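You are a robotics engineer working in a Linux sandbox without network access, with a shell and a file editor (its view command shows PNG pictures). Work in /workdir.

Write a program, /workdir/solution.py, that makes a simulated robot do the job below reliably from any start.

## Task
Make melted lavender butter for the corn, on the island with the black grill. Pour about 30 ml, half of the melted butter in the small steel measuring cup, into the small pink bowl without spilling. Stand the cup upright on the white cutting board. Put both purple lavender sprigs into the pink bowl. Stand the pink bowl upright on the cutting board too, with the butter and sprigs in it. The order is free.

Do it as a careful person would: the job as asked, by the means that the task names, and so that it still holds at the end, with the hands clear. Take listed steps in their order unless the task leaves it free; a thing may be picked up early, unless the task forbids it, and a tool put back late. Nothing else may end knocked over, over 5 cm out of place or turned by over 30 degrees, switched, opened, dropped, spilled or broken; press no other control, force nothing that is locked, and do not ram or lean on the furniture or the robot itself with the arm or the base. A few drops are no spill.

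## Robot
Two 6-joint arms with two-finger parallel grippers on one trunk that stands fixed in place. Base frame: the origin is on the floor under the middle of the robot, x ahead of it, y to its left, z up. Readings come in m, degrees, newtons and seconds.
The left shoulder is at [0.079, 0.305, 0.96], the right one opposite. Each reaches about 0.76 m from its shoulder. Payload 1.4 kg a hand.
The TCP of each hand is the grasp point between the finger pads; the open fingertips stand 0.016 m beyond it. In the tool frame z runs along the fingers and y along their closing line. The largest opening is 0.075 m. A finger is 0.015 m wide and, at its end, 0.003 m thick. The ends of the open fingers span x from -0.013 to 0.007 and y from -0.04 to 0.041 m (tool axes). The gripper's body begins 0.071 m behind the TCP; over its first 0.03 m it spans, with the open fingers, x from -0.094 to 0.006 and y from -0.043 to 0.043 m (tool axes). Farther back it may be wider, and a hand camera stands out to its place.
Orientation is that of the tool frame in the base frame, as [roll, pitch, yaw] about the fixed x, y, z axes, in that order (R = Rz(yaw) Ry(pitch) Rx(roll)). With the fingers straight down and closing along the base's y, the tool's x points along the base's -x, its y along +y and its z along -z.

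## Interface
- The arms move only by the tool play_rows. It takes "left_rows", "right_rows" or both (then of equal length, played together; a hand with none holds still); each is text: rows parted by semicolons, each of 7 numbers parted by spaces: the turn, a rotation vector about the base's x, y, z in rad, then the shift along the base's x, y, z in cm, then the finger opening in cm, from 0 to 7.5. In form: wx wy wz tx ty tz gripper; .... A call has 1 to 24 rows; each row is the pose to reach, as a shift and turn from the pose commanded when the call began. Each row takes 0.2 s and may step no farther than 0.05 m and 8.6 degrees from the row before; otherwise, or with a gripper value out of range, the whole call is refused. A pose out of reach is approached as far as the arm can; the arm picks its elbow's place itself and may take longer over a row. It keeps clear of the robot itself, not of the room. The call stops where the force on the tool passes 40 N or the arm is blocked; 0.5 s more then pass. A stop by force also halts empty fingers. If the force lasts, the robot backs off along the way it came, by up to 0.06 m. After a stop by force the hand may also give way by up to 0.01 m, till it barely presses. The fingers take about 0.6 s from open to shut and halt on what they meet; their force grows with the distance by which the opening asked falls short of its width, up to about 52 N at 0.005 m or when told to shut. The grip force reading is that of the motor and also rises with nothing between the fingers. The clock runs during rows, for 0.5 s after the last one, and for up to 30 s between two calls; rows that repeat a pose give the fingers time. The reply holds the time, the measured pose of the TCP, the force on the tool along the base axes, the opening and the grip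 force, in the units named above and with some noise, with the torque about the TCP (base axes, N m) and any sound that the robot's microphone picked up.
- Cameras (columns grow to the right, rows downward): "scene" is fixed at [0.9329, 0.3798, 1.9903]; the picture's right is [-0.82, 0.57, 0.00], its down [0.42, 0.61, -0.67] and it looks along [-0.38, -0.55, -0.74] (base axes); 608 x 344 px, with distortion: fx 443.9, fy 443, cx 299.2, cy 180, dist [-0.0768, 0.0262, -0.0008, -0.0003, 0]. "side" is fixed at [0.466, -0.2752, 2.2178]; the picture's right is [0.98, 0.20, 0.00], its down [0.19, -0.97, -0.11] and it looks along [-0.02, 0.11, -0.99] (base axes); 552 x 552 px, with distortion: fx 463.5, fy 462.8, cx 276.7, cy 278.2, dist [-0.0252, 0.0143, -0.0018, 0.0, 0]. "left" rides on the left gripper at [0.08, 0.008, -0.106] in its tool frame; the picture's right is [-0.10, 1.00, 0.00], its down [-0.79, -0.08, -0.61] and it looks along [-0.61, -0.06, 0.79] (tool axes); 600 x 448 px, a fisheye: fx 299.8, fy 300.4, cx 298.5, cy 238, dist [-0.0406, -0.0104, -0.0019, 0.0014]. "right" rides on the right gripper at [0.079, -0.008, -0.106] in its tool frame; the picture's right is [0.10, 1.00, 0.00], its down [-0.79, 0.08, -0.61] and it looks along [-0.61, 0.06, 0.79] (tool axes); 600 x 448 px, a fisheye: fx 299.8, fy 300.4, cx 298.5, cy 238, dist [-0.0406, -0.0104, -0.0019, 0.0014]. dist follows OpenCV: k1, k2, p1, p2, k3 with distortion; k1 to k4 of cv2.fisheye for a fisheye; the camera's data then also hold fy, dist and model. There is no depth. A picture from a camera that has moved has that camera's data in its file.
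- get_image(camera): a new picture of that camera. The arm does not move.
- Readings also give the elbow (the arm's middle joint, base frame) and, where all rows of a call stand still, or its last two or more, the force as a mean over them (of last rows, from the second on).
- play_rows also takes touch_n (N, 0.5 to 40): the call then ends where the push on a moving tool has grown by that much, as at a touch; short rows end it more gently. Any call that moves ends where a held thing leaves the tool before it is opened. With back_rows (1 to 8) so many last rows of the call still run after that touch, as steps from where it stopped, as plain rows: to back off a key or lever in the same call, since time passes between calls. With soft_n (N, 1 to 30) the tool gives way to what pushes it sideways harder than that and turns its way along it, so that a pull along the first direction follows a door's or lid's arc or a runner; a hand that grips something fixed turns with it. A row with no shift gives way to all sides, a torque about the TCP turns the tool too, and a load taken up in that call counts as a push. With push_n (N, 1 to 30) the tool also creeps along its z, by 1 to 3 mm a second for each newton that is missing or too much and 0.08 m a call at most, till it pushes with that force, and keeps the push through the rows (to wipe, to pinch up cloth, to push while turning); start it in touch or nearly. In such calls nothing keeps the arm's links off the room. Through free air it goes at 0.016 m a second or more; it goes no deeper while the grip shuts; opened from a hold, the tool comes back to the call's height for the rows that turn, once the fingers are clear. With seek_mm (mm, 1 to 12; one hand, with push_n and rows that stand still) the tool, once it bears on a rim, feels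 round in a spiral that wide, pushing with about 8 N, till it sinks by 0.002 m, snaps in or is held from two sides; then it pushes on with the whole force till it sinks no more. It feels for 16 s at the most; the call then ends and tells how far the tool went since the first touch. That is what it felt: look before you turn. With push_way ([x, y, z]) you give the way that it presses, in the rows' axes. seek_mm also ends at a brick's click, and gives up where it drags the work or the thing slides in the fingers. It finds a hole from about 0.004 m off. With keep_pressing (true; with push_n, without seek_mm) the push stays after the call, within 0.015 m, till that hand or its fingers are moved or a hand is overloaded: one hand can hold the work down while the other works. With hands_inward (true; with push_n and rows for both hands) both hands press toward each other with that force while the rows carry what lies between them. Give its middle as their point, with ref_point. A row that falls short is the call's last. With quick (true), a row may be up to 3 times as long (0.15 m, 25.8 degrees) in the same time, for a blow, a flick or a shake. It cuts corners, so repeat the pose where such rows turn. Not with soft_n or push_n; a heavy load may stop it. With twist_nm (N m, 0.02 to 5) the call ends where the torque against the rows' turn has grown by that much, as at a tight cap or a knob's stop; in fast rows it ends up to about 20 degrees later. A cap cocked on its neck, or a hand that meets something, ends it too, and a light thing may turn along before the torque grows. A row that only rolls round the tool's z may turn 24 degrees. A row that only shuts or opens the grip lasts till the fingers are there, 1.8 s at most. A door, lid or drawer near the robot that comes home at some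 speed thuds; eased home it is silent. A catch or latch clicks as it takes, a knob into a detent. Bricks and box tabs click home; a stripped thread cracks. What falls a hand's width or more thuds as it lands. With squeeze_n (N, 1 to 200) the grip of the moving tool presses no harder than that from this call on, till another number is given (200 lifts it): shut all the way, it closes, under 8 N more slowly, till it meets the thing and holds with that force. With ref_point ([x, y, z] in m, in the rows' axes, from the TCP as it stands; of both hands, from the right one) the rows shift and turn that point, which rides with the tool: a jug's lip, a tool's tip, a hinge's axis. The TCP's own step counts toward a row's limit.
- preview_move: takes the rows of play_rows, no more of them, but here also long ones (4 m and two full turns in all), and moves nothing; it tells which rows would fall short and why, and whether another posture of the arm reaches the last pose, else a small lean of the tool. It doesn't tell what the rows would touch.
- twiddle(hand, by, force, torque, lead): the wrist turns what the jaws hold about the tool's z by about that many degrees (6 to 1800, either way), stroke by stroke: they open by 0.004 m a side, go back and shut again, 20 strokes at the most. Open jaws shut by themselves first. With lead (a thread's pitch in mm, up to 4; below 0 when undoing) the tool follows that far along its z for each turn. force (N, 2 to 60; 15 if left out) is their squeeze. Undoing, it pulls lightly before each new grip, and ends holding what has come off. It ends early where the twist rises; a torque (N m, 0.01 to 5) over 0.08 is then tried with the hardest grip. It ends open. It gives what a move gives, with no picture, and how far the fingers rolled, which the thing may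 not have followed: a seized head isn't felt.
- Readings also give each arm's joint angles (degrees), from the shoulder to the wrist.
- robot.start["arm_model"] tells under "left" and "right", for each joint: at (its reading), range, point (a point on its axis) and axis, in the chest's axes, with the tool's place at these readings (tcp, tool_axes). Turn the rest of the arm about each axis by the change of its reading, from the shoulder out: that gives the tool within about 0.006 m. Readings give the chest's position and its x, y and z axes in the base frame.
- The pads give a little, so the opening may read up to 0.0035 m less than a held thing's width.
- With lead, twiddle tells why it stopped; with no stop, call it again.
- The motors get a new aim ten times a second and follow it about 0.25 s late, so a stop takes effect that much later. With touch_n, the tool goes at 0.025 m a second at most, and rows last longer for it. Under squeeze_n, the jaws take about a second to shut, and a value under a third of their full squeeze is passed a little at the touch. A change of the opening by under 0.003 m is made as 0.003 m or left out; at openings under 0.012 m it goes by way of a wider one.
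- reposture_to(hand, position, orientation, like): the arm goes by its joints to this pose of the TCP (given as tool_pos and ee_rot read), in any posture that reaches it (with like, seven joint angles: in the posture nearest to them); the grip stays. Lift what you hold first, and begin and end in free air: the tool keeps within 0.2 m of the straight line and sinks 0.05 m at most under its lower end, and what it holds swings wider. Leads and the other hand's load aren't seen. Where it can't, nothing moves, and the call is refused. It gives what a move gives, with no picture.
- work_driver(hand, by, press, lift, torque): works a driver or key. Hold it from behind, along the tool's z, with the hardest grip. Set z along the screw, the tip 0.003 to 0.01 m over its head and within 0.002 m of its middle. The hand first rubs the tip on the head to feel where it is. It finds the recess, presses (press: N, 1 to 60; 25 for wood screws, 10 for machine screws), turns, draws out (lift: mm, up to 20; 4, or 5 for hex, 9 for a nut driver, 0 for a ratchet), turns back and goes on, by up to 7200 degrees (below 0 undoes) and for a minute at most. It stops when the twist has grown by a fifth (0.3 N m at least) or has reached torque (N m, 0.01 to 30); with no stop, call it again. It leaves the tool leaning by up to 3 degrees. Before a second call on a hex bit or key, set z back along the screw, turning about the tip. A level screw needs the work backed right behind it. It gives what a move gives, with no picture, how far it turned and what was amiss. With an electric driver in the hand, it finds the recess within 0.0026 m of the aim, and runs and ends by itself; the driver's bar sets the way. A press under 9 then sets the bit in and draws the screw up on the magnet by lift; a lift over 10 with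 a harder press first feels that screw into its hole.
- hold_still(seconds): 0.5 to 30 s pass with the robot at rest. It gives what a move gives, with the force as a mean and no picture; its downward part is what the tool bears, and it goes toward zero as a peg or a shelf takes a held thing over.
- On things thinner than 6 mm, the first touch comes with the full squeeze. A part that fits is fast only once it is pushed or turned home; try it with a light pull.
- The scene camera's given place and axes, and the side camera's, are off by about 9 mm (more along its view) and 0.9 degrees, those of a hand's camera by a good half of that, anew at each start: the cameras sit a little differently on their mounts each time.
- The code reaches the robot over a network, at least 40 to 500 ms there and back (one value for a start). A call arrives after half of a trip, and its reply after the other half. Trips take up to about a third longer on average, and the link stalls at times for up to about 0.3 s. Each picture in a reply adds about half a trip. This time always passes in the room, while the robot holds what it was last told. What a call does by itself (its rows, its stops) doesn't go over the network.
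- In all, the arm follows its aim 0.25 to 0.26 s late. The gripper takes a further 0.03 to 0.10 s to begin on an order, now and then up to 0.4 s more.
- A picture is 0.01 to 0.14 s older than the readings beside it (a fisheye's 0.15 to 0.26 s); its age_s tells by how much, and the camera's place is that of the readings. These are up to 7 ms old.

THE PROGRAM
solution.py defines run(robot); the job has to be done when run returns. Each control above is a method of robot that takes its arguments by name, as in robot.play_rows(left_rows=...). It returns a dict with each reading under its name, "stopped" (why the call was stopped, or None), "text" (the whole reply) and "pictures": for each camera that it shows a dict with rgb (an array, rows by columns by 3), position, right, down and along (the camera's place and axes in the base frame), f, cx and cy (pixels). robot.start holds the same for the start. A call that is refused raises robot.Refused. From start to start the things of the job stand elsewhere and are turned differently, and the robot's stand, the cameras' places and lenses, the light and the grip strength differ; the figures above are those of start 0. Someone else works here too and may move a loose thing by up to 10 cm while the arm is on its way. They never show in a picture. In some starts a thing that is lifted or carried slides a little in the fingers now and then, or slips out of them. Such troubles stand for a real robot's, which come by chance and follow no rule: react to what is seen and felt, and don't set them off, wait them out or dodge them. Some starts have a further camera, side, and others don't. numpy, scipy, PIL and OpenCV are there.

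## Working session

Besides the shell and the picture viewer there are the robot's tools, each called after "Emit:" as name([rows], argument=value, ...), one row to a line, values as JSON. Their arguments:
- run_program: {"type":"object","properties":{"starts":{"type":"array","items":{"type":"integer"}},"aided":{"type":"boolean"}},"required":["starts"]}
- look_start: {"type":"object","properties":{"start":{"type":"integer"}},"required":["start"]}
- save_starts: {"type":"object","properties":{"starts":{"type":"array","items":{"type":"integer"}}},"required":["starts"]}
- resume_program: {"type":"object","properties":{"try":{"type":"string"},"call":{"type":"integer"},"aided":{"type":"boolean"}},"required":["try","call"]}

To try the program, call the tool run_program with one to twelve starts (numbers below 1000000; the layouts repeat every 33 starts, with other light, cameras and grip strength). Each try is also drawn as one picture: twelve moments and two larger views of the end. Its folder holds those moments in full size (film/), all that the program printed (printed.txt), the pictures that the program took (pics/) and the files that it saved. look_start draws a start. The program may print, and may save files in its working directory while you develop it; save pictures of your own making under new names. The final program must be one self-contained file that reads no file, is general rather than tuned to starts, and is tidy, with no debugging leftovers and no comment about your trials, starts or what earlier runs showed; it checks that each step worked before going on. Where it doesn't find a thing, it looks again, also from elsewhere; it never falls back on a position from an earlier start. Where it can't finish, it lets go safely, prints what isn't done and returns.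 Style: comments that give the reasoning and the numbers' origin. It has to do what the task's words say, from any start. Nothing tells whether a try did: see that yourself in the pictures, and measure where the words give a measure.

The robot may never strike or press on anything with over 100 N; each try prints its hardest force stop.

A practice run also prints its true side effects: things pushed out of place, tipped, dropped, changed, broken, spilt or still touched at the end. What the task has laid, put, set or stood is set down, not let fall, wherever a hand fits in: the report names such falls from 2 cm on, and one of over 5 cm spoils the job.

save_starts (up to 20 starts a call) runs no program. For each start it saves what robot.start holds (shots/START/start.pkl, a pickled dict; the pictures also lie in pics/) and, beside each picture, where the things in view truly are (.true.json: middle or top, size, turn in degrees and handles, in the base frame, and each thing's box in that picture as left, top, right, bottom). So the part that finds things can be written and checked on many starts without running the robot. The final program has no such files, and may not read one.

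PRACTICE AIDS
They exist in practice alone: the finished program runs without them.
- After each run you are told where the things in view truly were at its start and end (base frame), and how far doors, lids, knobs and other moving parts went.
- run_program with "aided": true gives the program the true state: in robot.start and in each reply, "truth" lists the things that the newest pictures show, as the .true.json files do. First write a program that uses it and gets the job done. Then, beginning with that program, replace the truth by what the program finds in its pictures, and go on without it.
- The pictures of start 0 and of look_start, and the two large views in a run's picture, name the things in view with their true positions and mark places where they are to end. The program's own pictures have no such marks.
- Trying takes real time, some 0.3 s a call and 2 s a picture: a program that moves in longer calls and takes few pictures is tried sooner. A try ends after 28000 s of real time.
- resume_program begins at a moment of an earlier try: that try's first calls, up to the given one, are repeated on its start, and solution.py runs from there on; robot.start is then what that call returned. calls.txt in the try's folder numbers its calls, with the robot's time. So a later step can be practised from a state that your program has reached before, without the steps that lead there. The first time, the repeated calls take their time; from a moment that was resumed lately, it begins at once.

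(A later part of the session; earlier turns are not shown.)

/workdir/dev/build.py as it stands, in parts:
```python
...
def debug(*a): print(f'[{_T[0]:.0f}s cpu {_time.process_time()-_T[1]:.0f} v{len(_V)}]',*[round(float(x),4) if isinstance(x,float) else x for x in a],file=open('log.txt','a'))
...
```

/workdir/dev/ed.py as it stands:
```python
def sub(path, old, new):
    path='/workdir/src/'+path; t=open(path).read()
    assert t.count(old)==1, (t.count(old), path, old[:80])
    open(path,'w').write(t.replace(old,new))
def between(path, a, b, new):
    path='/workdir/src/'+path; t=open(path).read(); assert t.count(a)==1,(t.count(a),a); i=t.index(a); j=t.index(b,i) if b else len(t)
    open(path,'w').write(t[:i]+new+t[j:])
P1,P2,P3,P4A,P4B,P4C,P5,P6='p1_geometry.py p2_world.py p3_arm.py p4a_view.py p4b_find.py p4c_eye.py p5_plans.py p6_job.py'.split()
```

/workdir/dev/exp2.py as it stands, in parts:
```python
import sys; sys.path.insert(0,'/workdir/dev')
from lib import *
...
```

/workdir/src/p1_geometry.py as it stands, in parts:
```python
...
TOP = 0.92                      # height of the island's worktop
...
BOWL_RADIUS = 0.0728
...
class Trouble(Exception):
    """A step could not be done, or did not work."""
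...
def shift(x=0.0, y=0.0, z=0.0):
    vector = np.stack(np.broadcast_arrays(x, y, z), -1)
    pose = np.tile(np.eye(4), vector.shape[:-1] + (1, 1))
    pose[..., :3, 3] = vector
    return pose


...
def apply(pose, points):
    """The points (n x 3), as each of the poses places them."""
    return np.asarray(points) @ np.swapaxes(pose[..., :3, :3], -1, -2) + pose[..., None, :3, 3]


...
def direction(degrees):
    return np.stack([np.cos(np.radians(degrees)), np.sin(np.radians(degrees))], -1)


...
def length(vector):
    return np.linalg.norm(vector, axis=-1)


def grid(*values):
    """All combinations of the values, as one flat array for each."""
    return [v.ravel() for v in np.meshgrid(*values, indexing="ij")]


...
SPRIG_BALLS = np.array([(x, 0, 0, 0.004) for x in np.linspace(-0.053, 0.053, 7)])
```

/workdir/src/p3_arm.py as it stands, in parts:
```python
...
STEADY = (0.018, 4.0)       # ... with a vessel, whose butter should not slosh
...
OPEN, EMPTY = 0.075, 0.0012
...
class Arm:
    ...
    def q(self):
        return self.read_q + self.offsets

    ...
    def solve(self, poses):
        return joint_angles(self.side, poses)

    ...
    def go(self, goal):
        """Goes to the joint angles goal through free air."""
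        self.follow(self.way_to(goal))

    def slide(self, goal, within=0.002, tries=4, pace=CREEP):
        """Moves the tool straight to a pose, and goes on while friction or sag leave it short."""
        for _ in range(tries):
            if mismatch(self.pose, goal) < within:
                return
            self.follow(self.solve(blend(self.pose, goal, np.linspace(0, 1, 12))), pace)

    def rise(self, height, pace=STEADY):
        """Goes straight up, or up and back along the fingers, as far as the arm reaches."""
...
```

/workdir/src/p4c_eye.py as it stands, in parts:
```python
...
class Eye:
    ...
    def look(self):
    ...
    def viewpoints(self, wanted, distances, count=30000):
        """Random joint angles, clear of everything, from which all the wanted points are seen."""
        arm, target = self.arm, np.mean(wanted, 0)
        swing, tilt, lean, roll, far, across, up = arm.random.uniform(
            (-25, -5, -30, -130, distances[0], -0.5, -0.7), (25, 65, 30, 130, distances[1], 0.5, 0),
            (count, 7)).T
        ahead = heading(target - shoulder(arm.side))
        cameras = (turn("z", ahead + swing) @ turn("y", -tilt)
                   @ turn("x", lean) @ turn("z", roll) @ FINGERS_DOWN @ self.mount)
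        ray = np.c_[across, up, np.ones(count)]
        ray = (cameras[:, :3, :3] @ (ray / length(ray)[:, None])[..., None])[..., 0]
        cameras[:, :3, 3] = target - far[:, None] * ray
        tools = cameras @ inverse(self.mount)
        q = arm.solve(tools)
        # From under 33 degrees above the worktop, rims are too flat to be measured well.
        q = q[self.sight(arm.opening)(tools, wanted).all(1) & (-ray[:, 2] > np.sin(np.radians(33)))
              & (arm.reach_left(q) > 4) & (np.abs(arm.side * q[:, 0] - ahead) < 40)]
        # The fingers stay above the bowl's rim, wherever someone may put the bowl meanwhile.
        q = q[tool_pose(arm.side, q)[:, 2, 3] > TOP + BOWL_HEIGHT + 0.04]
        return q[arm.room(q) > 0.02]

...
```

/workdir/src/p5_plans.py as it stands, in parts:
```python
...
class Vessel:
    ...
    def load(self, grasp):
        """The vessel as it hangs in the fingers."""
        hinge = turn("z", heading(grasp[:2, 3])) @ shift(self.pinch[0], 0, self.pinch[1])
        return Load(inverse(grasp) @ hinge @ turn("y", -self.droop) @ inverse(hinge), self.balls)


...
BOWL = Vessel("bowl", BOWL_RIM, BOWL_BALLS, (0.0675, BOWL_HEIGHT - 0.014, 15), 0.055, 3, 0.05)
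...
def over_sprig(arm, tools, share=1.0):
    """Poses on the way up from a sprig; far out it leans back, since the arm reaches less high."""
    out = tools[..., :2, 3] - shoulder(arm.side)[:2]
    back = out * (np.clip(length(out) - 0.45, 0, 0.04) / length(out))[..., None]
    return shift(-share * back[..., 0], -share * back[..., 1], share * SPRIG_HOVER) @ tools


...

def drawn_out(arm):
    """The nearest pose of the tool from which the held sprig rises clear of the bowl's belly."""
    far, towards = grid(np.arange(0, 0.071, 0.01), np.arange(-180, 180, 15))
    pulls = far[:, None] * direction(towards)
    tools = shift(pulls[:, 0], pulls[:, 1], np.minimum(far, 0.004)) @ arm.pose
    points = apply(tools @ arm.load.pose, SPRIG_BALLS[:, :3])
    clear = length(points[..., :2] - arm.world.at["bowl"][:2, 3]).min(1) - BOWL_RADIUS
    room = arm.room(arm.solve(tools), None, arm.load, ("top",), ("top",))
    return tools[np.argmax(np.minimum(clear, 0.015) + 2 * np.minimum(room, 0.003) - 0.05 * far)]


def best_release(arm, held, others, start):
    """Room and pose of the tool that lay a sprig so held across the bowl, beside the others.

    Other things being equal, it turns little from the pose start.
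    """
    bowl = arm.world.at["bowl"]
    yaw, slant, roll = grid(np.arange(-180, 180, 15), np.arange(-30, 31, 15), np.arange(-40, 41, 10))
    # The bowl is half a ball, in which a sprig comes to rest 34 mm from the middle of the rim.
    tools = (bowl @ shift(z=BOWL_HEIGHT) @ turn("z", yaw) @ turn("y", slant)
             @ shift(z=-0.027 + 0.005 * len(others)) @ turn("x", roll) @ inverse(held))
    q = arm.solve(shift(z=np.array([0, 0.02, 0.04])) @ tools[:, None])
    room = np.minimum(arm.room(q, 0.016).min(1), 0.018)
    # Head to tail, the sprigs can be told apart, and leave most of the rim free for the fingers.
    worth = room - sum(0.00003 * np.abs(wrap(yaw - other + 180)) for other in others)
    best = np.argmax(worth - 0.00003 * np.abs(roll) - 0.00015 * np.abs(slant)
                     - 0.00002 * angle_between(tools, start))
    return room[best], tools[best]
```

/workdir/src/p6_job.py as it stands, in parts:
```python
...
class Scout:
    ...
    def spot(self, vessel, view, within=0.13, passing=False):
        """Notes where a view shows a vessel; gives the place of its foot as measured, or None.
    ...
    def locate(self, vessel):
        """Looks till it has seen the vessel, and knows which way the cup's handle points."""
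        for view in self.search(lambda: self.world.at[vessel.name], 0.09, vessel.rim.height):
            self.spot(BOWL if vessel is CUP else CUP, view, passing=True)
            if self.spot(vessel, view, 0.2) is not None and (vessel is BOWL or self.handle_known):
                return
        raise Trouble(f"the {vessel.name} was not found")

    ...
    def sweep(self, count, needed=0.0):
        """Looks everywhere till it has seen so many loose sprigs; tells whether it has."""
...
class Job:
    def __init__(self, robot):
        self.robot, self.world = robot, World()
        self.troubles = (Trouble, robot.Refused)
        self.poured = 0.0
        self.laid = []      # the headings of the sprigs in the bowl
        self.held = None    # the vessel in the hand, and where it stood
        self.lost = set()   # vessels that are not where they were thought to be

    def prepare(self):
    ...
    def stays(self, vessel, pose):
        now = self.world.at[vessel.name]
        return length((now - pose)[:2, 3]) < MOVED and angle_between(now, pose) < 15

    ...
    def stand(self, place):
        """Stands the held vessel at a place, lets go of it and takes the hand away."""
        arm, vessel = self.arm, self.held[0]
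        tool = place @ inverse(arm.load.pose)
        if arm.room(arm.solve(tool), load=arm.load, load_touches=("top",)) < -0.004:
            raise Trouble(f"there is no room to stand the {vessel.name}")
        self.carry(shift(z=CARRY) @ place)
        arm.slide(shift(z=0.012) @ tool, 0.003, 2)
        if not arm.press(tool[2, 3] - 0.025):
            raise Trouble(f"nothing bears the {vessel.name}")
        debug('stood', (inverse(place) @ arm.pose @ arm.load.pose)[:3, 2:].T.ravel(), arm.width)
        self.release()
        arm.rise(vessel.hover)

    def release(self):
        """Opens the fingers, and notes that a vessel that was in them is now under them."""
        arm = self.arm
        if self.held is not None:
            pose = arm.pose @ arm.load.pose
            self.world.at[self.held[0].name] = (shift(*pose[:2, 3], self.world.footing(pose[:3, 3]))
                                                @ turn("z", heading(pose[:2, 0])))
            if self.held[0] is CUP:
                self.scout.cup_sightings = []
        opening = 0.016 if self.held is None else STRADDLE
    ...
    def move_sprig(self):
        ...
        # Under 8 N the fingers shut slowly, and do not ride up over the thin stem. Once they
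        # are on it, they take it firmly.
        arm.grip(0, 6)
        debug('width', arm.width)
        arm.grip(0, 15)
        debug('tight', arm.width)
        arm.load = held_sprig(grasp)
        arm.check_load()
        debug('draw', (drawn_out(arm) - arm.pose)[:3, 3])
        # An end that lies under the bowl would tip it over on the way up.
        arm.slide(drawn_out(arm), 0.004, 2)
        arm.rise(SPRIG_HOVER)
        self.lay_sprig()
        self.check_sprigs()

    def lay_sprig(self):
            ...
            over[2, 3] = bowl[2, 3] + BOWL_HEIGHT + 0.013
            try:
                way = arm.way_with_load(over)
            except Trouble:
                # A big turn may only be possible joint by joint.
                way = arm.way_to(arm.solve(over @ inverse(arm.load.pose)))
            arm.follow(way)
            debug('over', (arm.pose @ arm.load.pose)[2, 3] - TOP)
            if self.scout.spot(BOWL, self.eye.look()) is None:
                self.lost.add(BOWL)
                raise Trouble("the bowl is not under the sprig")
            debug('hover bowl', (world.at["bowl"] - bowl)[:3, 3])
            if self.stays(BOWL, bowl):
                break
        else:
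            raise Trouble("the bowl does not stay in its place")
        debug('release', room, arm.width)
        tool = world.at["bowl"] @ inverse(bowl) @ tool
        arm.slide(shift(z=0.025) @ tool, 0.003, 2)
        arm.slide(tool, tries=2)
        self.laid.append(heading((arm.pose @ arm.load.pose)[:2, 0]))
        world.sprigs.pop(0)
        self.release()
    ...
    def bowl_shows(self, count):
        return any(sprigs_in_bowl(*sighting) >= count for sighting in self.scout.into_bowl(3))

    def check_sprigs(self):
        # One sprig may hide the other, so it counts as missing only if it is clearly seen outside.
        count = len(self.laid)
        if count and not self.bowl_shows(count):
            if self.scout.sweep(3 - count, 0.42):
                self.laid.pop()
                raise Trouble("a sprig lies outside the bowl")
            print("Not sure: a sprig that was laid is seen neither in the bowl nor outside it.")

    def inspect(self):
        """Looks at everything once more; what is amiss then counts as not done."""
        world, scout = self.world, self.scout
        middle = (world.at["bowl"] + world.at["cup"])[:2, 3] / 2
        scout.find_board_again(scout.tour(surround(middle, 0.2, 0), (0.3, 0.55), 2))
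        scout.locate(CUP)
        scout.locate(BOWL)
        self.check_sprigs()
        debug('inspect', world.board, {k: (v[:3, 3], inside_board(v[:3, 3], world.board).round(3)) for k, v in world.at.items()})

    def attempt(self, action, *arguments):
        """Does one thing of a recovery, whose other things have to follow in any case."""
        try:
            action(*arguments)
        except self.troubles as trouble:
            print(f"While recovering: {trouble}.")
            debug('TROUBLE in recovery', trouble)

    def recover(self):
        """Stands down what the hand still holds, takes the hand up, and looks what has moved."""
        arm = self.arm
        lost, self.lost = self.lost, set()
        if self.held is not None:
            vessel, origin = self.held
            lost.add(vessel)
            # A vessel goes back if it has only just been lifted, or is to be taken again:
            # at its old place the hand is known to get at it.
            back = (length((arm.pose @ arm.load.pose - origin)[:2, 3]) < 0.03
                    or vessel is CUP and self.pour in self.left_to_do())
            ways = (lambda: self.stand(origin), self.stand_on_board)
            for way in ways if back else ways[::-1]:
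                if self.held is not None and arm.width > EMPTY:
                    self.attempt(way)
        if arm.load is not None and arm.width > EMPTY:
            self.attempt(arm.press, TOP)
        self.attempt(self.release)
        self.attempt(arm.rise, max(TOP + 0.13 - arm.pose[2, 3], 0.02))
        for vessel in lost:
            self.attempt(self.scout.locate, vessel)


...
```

```bash
cd /workdir; cat src/p4b_find.py | sed -n 1,321p
```

```text
# ---------------------------------------------------------------------------------------------
# Finding things in a picture.
# ---------------------------------------------------------------------------------------------
def ramp(values, low, high):
    return np.clip((values - low) / (high - low), 0, 1)


def butter_colour(red, blue, light):
    """Butter has hardly any blue (-1 and less); the steel wall above it mirrors it (-0.6)."""
    return ramp(-blue, 0.25, 0.55) * ramp(red, 0.0, 0.08)


def bowl_colour(red, blue, light):
    """The bowl is redder (0.05) and bluer (0.19) than the worktop; the board is less red."""
    return ramp(red + 0.6 * blue, 0.04, 0.14) * ramp(blue, -0.02, 0.06) * ramp(light, -1.3, -0.9)


class Rim:
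    """What a vessel's rim looks like: a level circle with a colour inside it.

    alone: how much it counts against a place that the colour goes on outside the circle.
    """

    def __init__(self, radius, height, colour, alone, strength):
        self.radius, self.height, self.colour = radius, height, colour
        self.alone, self.strength = alone, strength

    def search(self, view, foot, within, slack):
        """The place of the vessel's foot at which the colour best ends in a circle, if any.

        It looks up to within (m) to the sides of foot, and up to slack above and below.
        """
        step, band = self.radius / 16, 0.16 * self.radius
        out = length(cells((0, 0), self.radius + band, step, 0)) - self.radius
        found = []
        for rise in np.linspace(-slack, slack, 1 + 2 * int(np.ceil(np.sqrt(slack / 0.008)))):
            points = cells(foot, within + self.radius + band, step, foot[2] + rise + self.height)
            *colours, seen = view.colours(points)
            match = self.colour(*colours)
            inner, share = mean_under(match, seen, (out < 0) & (out > -band))
            outer, _ = mean_under(match, seen, (out > 0) & (out < band))
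            middle, _ = mean_under(np.maximum(match, butter_colour(*colours)), seen, out < 0)
            # A pool in the bowl looks just like the cup, except that it has pink all round it.
            pink, _ = mean_under(bowl_colour(*colours), seen, (out > 0) & (out < band))
            rating = (inner - self.alone * outer) * middle * ramp(share, 0.2, 0.6) * (pink < 0.5)
            rating[length(points[..., :2] - foot[:2]) > within] = 0
            best = np.unravel_index(np.argmax(rating), rating.shape)
            found.append((rating[best], points[best] - [0, 0, self.height]))
        rating, place = max(found, key=lambda f: f[0])
        return place if rating > 0.2 else None

    def refine(self, view, foot, slack):
        """Fits the circle to edges. Gives the foot's place and the share of the rim that fits."""
        outward = ring(1, 0, 90)
        circle = foot + self.radius * outward + [0, 0, self.height]
        moved = np.zeros(3)
        # The search is good to a tenth of the radius, which takes more pixels from close by.
        widest = max(5, round(0.1 * self.radius * view.focal[0] / length(foot - view.pose[:3, 3])))
        for reach in (widest, 5, 3, 2):
            pixels, across, strong = view.edges(circle + moved, outward, reach, self.strength)

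            def misses(move):
                return ((view.pixels(circle + move) - pixels) * across).sum(1)[strong > 0.1]

            moved = robust_fit(misses, moved, (0.02, 0.02, slack), reach / 3, 3)
        return foot + moved, (np.abs(misses(moved)) < 1.2).sum() / len(circle)

    def lets_see(self, points, camera, foot):
        """Whether a camera sees these points in the vessel over its near wall."""
        share = (foot[2] + self.height - points[..., 2:]) / (camera[..., 2:] - points[..., 2:])
        return length((points + share * (camera - points) - foot)[..., :2]) < 0.9 * self.radius

    def is_at(self, view, foot):
        """Whether the rim's edges lie as expected, also in a view too flat to show the colour."""
        place, share = self.refine(view, foot, 0.005)
        # Such a view tells the distance only to 16 mm.
        return share > 0.25 and length(place - foot) < 0.017

    def find(self, view, foot, within, slack=0.008, needed=0.35):
        place = self.search(view, foot, within, slack)
        if place is None:
            return None
        # In a flat view of half a rim, the old place may be the better one to fit from.
        starts = (place, foot) if length(place - foot) < 0.015 else (place,)
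        place, share = max((self.refine(view, start, slack + 0.001) for start in starts),
                           key=lambda fit: fit[1])
        return place if share >= needed else None


BOWL_RIM = Rim(BOWL_RADIUS, BOWL_HEIGHT - 0.0004, bowl_colour, 1,
               lambda red, blue, light: 3 * red + 2.5 * blue + np.abs(light) * 0.6 + light * 0.2)
CUP_RIM = Rim(CUP_INSIDE, CUP_HEIGHT - 0.001, butter_colour, 1.8,
              lambda red, blue, light: 0.6 * red - blue + 0.3 * light)


def best_outline(total, count, points, within, yaws, inside):
    """x, y and yaw of the outline in which the matches at a grid of points best end; or None.

    total: the sum of the matches over count views. inside(points, place) tells how far points
    lie inside the outline.
    """
    match, seen = total / np.maximum(count, 1), count > 0
    near, step = points[..., :2].mean((0, 1)), points[1, 0, 0] - points[0, 0, 0]
    kernel, found = cells((0, 0), 0.33, step, TOP), []
    for yaw in yaws:
        depth = inside(kernel, np.array([0, 0, yaw]))
        inner, share = mean_under(match, seen, (depth > 0) & (depth < 0.025))
        outer, _ = mean_under(match, seen, (depth < 0) & (depth > -0.025))
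        rating = (inner - outer) * np.sqrt(np.maximum(share, 0))
        rating[(np.abs(points[..., :2] - near) > within).any(-1)] = 0
        best = np.unravel_index(np.argmax(rating), rating.shape)
        found.append((rating[best], np.r_[points[best][:2], yaw]))
    rating, place = max(found, key=lambda f: f[0])
    return place if rating > 0.15 else None


def find_board(views, near, within, turns, step):
    """The rectangle near an x, y and yaw that is paler and greener than what lies round it."""
    points = cells(near, np.add(within, 0.32), step, BOARD_TOP)
    total = count = 0
    for view in views:
        red, blue, light, seen = view.colours(points)
        seen &= light > -0.6    # what is darker is an arm or a thing in front of it
        # The board is less red (-0.05) and bluer (0.09) than the worktop.
        total = total + seen * ramp(0.5 * blue - red, 0.02, 0.07) * ramp(-red, -0.01, 0.02)
        count = count + seen
    return best_outline(total, count, points, within, near[2] + turns, inside_board)


def find_grill(views, near, within, turns, step, heights):
    """The patch over which the views show black, or the food on it, at all these heights."""
    points = cells(near, np.add(within, 0.32), step, TOP)
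    total = count = 0
    for view in views:
        red, blue, light, seen = view.colours(np.array([points + [0, 0, z] for z in heights]))
        # The grill's light is about -1.8; shadows on the worktop stay above -1.
        match = np.max([ramp(-light, 0.8, 1.3), ramp(red, 0.2, 0.3), ramp(-blue, 0.6, 0.8)], 0)
        seen &= bowl_colour(red, blue, light) < 0.5
        total = total + np.where(seen, match, 1).min(0) * seen.any(0)
        count = count + seen.any(0)
    return best_outline(total, count, points, within, near[2] + turns, inside_grill)


def find_edge(views, near):
    """x of the island's edge, where the bright worktop begins between the robot and a point."""
    points = cells((near[0] - 0.2, near[1]), (0.2, 0.12), 0.004, TOP)
    total = count = 0
    for view in views:
        red, blue, light, seen = view.colours(points)
        total, count = total + (seen * np.clip(light, -1, 0)).sum(1), count + seen.sum(1)
    light = total / np.maximum(count, 1)
    return points[2 + np.argmax((light[4:] - light[:-4]) * (count[:-4] > 20)), 0, 0]


def purple_colour(red, blue, light):
    """Lavender is as blue as the bowl or more so, but far darker."""
    return ramp(blue, 0.04, 0.14) * ramp(-light, 0.55, 0.85)


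def black_colour(red, blue, light):
    return ramp(-light, 1.1, 1.6)


def mug_colour(red, blue, light):
    """The mug is a pale yellow (blue -0.28); the wooden cupboards are redder and darker."""
    return ramp(-blue, 0.14, 0.22) * ramp(blue, -0.5, -0.4) * ramp(-red, -0.11, -0.07)


# The other things that are tall enough to be in the way: the radius to keep off, and the
# colours that they show at some heights.
JAR = (0.04, ((purple_colour, 0.008, (0.01, 0.025, 0.04, 0.055)), (black_colour, 0.012, (0.1,))))
MUG = (0.065, ((mug_colour, 0.028, (0.0, 0.02)), (mug_colour, 0.038, (0.1, 0.12))))


def find_post(views, points, look):
    """x, y, radius and top of an upright thing with that look at one of the points, or None."""
    rating = 1
    for colour, radius, heights in look[1]:
        samples = points[:, None] + np.concatenate([ring(radius, z, 4) for z in heights])
        total = count = 0
        for view in views:
            *colours, seen = view.colours(samples)
            total, count = total + (seen * colour(*colours)).mean(-1), count + seen.mean(-1)
        rating = rating * total / (count + 0.3)
    return np.r_[points[np.argmax(rating), :2], look[0], POST_TOP] if rating.max() > 0.15 else None


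def board_edges(view, board):
    """Points on the board's outline (in its own frame), their pixels and the way across them."""
    outward = np.repeat([(1, 0, 0), (-1, 0, 0), (0, 1, 0), (0, -1, 0)], 12, 0)
    along = np.tile(np.linspace(-0.85, 0.85, 12), 4)[:, None] * outward[:, [1, 0, 2]]
    points, pose = (outward + along) * [*BOARD_HALF, 0], board_pose(board)
    pixels, across, strong = view.edges(apply(pose, points), outward @ pose[:3, :3].T, 6,
                                        lambda red, blue, light: 2 * blue - 3 * red + light)
    some = (strong > 0.08) & (view.sample(pixels - 3 * across)[:, 1] > 0.7)
    return points[some], pixels[some], across[some]


def find_fingertips(views, expected):
    """The pixels of the two fingertips, from pictures that were taken with the same opening."""
    # The fingers are black in all pictures, while the worktop passes behind them in some.
    brightest = np.max([view.image[..., 1] / view.white[1] for view in views], 0)
    tips = []
    for column, row in np.round(expected).astype(int):
        fine = cv2.resize(brightest[row - 45:row + 75, column - 45:column + 45], None, fx=4, fy=4)
        _, labels = cv2.connectedComponents((fine < 0.55).astype(np.uint8))
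        if not labels[-1].any():
            return None
        rows, columns = np.nonzero(labels == np.argmax(np.bincount(labels[-1])[1:]) + 1)
        end = rows < rows.min() + 6
        if rows.min() == 0 or np.ptp(columns[end]) > 50:
            return None
        tips.append((np.array([columns[end].mean(), rows.min() - 0.5]) - 1.5) / 4
                    + [column - 45, row - 45])
    return np.array(tips)


def find_sprigs(view, near, within, height=TOP):
    """(rating, pose) of each sprig within some distance of a point; x points to its head."""
    points = cells(near, within + 0.04, 0.003, height + 0.004)
    red, blue, light, seen = view.colours(points)
    blue = (blue * seen).astype(np.float32)
    spots = (cv2.blur(blue, (3, 3)) - cv2.blur(blue, (11, 11))) * (blue > 0.12) * (light < 0.3)
    peaks = (spots > 0.06) & (spots == cv2.dilate(spots, np.ones((21, 21))))
    heads = points[peaks][np.argsort(-spots[peaks])[:8]]
    found = [sprig for head in heads for sprig in sprigs_by(view, head)]
    return distinct([sprig for sprig in found if length(sprig[1][:2, 3] - near[:2]) < within])


def sprigs_by(view, spot):
    """The sprigs that have their heads near a blue spot.

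    The head is bluer (by 0.4) and the leafy middle less red (by 0.08) than what lies on both
    sides of them, and both are darker. A clear picture rates about 0.8.
    """
    points, found = cells((0, 0), 0.11, 0.0015, 0), []
    red, blue, light, seen = view.colours(points + spot)
    maps = np.dstack([blue, -red, -light, seen]).astype(np.float32)
    middle, near = (len(points) - 1) / 2, length(points + [0.036, 0, 0]) < 0.042
    for yaw in range(0, 360, 4):
        turning = cv2.getRotationMatrix2D((middle, middle), -yaw, 1)
        # Means over strips of 4.5 x 40 mm, and how they stand out from those 9 mm to each side.
        means = cv2.blur(cv2.warpAffine(maps, turning, maps.shape[:2]), (3, 27))
        beside = np.maximum(np.roll(means, 6, 1), np.roll(means, -6, 1))
        bluer, greener, darker, _ = np.moveaxis(means - beside, -1, 0)
        blue, green, dark, seen = np.moveaxis(means, -1, 0)
        head = np.maximum(bluer / 0.35, 0) * ramp(blue, 0.05, 0.2)
        # A head that juts out over the island's edge has the dark floor behind it.
        head *= np.maximum(ramp(darker, 0.03, 0.15), (beside[..., 2] > 0.6) * ramp(dark, 0, 0.15))
        leaves = np.maximum(greener / 0.06, 0) * ramp(darker, 0.02, 0.1) * ramp(green, -0.02, 0.02)
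        # The head's middle is 36 mm ahead of the sprig's, that of the leaves 10 mm behind it.
        rating = near * np.sqrt(np.roll(head * (seen > 0.9), -24, 0)
                                * np.roll(leaves * (seen > 0.9) * (dark < 1.2), 7, 0))
        peaks = (rating > 0.32) & (rating == cv2.dilate(rating, np.ones((15, 15))))
        found += [(value, shift(*spot) @ turn("z", yaw) @ shift(*place))
                  for value, place in zip(rating[peaks], points[peaks])]
    return found


def distinct(sprigs):
    """The best of each group of (rating, pose) that have their heads in the same place."""
    kept = []
    for rating, pose in sorted(sprigs, key=lambda sprig: -sprig[0]):
        head = apply(pose, [(0.035, 0, 0)])
        if all(from_line(head, *apply(other, [(0.015, 0, 0), (0.055, 0, 0)])) > 0.008
               for _, other in kept):
            kept.append((rating, pose))
    return kept


def find_handle(sightings):
    """The heading of the cup's handle and whether it is clear, from views and the cup's place.

    Steel may be bright or dark, but the handle has a sharp edge 10 mm to each side.
    """
    yaws, total, count = np.arange(-180, 180, 2), 0, 0
    out, side, across = np.meshgrid(np.linspace(0.05, 0.11, 13), np.array([-1, 1]),
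                                    np.arange(0.006, 0.0141, 0.001), indexing="ij")
    strip = np.stack([out, side * across, np.full(out.shape, HANDLE_HEIGHT)], -1)
    for view, foot in sightings:
        points = apply(shift(*foot) @ turn("z", yaws), strip.reshape(-1, 3))
        red, blue, light, seen = (a.reshape(-1, *out.shape) for a in view.colours(points))
        steps = sum(weight * np.abs(a[..., 3:] - a[..., :-3])
                    for weight, a in ((1, light), (2, blue), (3, red))).max(-1)
        seen = seen.all((2, 3))
        total, count = total + (np.minimum(steps.min(-1), 0.4) * seen).sum(1), count + seen.sum(1)
    # The handle rates about 0.3, and what else lies beside the cup about half of that.
    rating = total / (count + 6)
    rival = rating[np.abs(wrap(yaws - yaws[np.argmax(rating)])) > 30].max()
    return yaws[np.argmax(rating)], len(sightings) > 1 and rating.max() > max(0.2, 1.3 * rival)


def pool_radius(view, foot):
    """The radius of the pool of butter in the bowl; None where its edge is hidden."""
    outward, radii = ring(1, 0, 72), np.arange(0.006, 0.056, 0.00025)
    heights = np.interp(radii, POOL[:, 0], POOL[:, 1])
    points = foot + radii[:, None, None] * outward + heights[:, None, None] * [0, 0, 1]
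    pixels = view.pixels(points)
    seen = view.shows(pixels) & BOWL_RIM.lets_see(points, view.pose[:3, 3], foot)
    red, green, blue = np.moveaxis(view.sample(pixels), -1, 0)
    butter = seen & (blue < 0.6 * green)
    # The pool ends where the blue rises most over 3 mm, from butter to pink. It also rises at
    # a lamp's glare on the pool, but that is brighter and mostly has more butter beyond it.
    beyond = np.logical_or.accumulate(butter[::-1])[::-1]
    rise = ((blue[12:] - blue[:-12]) * (butter[:-12] & seen[12:] & ~beyond[12:])
            * (red[12:] < 1.15 * red[:-12]))
    some = rise.max(0) > 0.1
    if some.sum() < 24:
        inner = (radii < 0.03)[:, None] & seen
        return 0.0 if inner.sum() > 2000 and butter[inner].mean() < 0.1 else None
    weights = np.maximum(rise - 0.7 * rise.max(0), 0)[:, some]
    ends = radii[6:-6] @ weights / weights.sum(0)
    # The rim gives the pool's middle to about 2 mm, so that is fitted along with the radius.
    fit = robust_fit(lambda v: (v[0] + outward[some, :2] @ v[1:] - ends) / 0.001,
                     (np.median(ends), 0, 0), (1, 0.002, 0.002), 0.7)
    debug('pool', some.sum(), fit, np.median(np.abs(fit[0] + outward[some, :2] @ fit[1:] - ends)))
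    return fit[0]
```

```bash
cd /workdir; python3 - <<'E'
import sys; sys.path.insert(0,'/workdir/dev')
from ed import *
sub(P6,'''        debug('draw', (drawn_out(arm) - arm.pose)[:3, 3])
        # An end that lies under the bowl would tip it over on the way up.
        arm.slide(drawn_out(arm), 0.004, 2)
''','''        debug('draw', (drawn_out(arm) - arm.pose)[:3, 3])
        # An end that lies under the bowl would tip it over on the way up.
        self.pinch = clear_of_bowl(arm, arm.pose)
        arm.slide(self.pinch, 0.004, 2)
'''.replace("drawn_out(arm)","clear_of_bowl(arm, arm.pose)"))
between(P5,'def drawn_out(arm):','def best_release(','''def clear_of_bowl(arm, tool):
    """The pose near that of the tool in which the held sprig lies clear of the bowl's belly."""
    far, towards = grid(np.arange(0, 0.101, 0.01), np.arange(-180, 180, 15))
    pulls = far[:, None] * direction(towards)
    tools = shift(pulls[:, 0], pulls[:, 1], np.minimum(far, 0.004)) @ tool
    points = apply(tools @ arm.load.pose, SPRIG_BALLS[:, :3])
    clear = length(points[..., :2] - arm.world.at["bowl"][:2, 3]).min(1) - BOWL_RADIUS
    room = np.minimum(arm.room(arm.solve(tools), None, arm.load, ("top",), ("top",)),
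                      points[:, len(SPRIG_BALLS) // 2, 0] - arm.world.edge - 0.01)
    return tools[np.argmax(np.minimum(clear, 0.015) + 2 * np.minimum(room, 0.003) - 0.05 * far)]


''')
sub(P6,'''            if self.scout.spot(BOWL, self.eye.look()) is None:
                self.lost.add(BOWL)
                raise Trouble("the bowl is not under the sprig")
            debug('hover bowl', (world.at["bowl"] - bowl)[:3, 3])
            if self.stays(BOWL, bowl):
                break
''','''            if self.scout.spot(BOWL, self.eye.look()) is None:
                debug('bowl not seen under sprig')
                self.scout.locate(BOWL)
            elif self.stays(BOWL, bowl):
                break
            debug('hover bowl', (world.at["bowl"] - bowl)[:3, 3])
''')
sub(P6,'''        self.release()
        arm.rise(0.06)

''','''        self.release()
        arm.rise(0.06)

    def return_sprig(self):
        """Takes the held sprig down to where it lay, or beside that if the bowl is there now."""
        arm = self.arm
        tool = clear_of_bowl(arm, self.pinch)
        arm.go(arm.solve(over_sprig(arm, tool)))
        arm.slide(shift(z=0.012) @ tool, 0.004, 2, STEADY)
        self.world.sprigs[0] = tool @ arm.load.pose

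''')
sub(P6,'''        if arm.load is not None and arm.width > EMPTY:
            self.attempt(arm.press, TOP)
''','''        elif arm.load is not None and arm.width > EMPTY:
            self.attempt(self.return_sprig)
        if arm.load is not None and arm.width > EMPTY:
            self.attempt(arm.press, TOP)
''')
sub(P6,'''        self.held = None    # the vessel in the hand, and where it stood
''','''        self.held = None    # the vessel in the hand, and where it stood
        self.pinch = None   # the pose from which the tool lifted the last sprig
''')
sub(P6,'''    def check_sprigs(self):
        # One sprig may hide the other, so it counts as missing only if it is clearly seen outside.
        count = len(self.laid)
        if count and not self.bowl_shows(count):
            if self.scout.sweep(3 - count, 0.42):
                self.laid.pop()
                raise Trouble("a sprig lies outside the bowl")
            print("Not sure: a sprig that was laid is seen neither in the bowl nor outside it.")
''','''    def check_sprigs(self):
        """Tells whether the bowl shows all sprigs that were laid into it."""
        count = len(self.laid)
        if count == 0 or self.bowl_shows(count):
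            return True
        # One sprig may hide the other, so it counts as missing only if it is clearly seen outside.
        if self.scout.sweep(3 - count, 0.42):
            self.laid.pop()
            raise Trouble("a sprig lies outside the bowl")
        return False
''')
sub(P6,'''        scout.locate(BOWL)
        self.check_sprigs()
''','''        scout.locate(BOWL)
        if not self.check_sprigs():
            print("Not sure: a sprig that was laid is seen neither in the bowl nor outside it.")
''')
sub(P4C,'''        return q[arm.room(q) > 0.02]''','''        return q[arm.room(q, load=arm.load) > 0.02]''')
E
grep -n "def best_release\|def clear_of_bowl" src/p5_plans.py; cat dev/ed.py; python3 dev/build.py; python3 -c "import solution"
```

```text
234:def clear_of_bowl(arm, tool):
246:def best_release(arm, held, others, start):
def sub(path, old, new):
    path='/workdir/src/'+path; t=open(path).read()
    assert t.count(old)==1, (t.count(old), path, old[:80])
    open(path,'w').write(t.replace(old,new))
def between(path, a, b, new):
    path='/workdir/src/'+path; t=open(path).read(); assert t.count(a)==1,(t.count(a),a); i=t.index(a); j=t.index(b,i) if b else len(t)
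    open(path,'w').write(t[:i]+new+t[j:])
P1,P2,P3,P4A,P4B,P4C,P5,P6='p1_geometry.py p2_world.py p3_arm.py p4a_view.py p4b_find.py p4c_eye.py p5_plans.py p6_job.py'.split()
```

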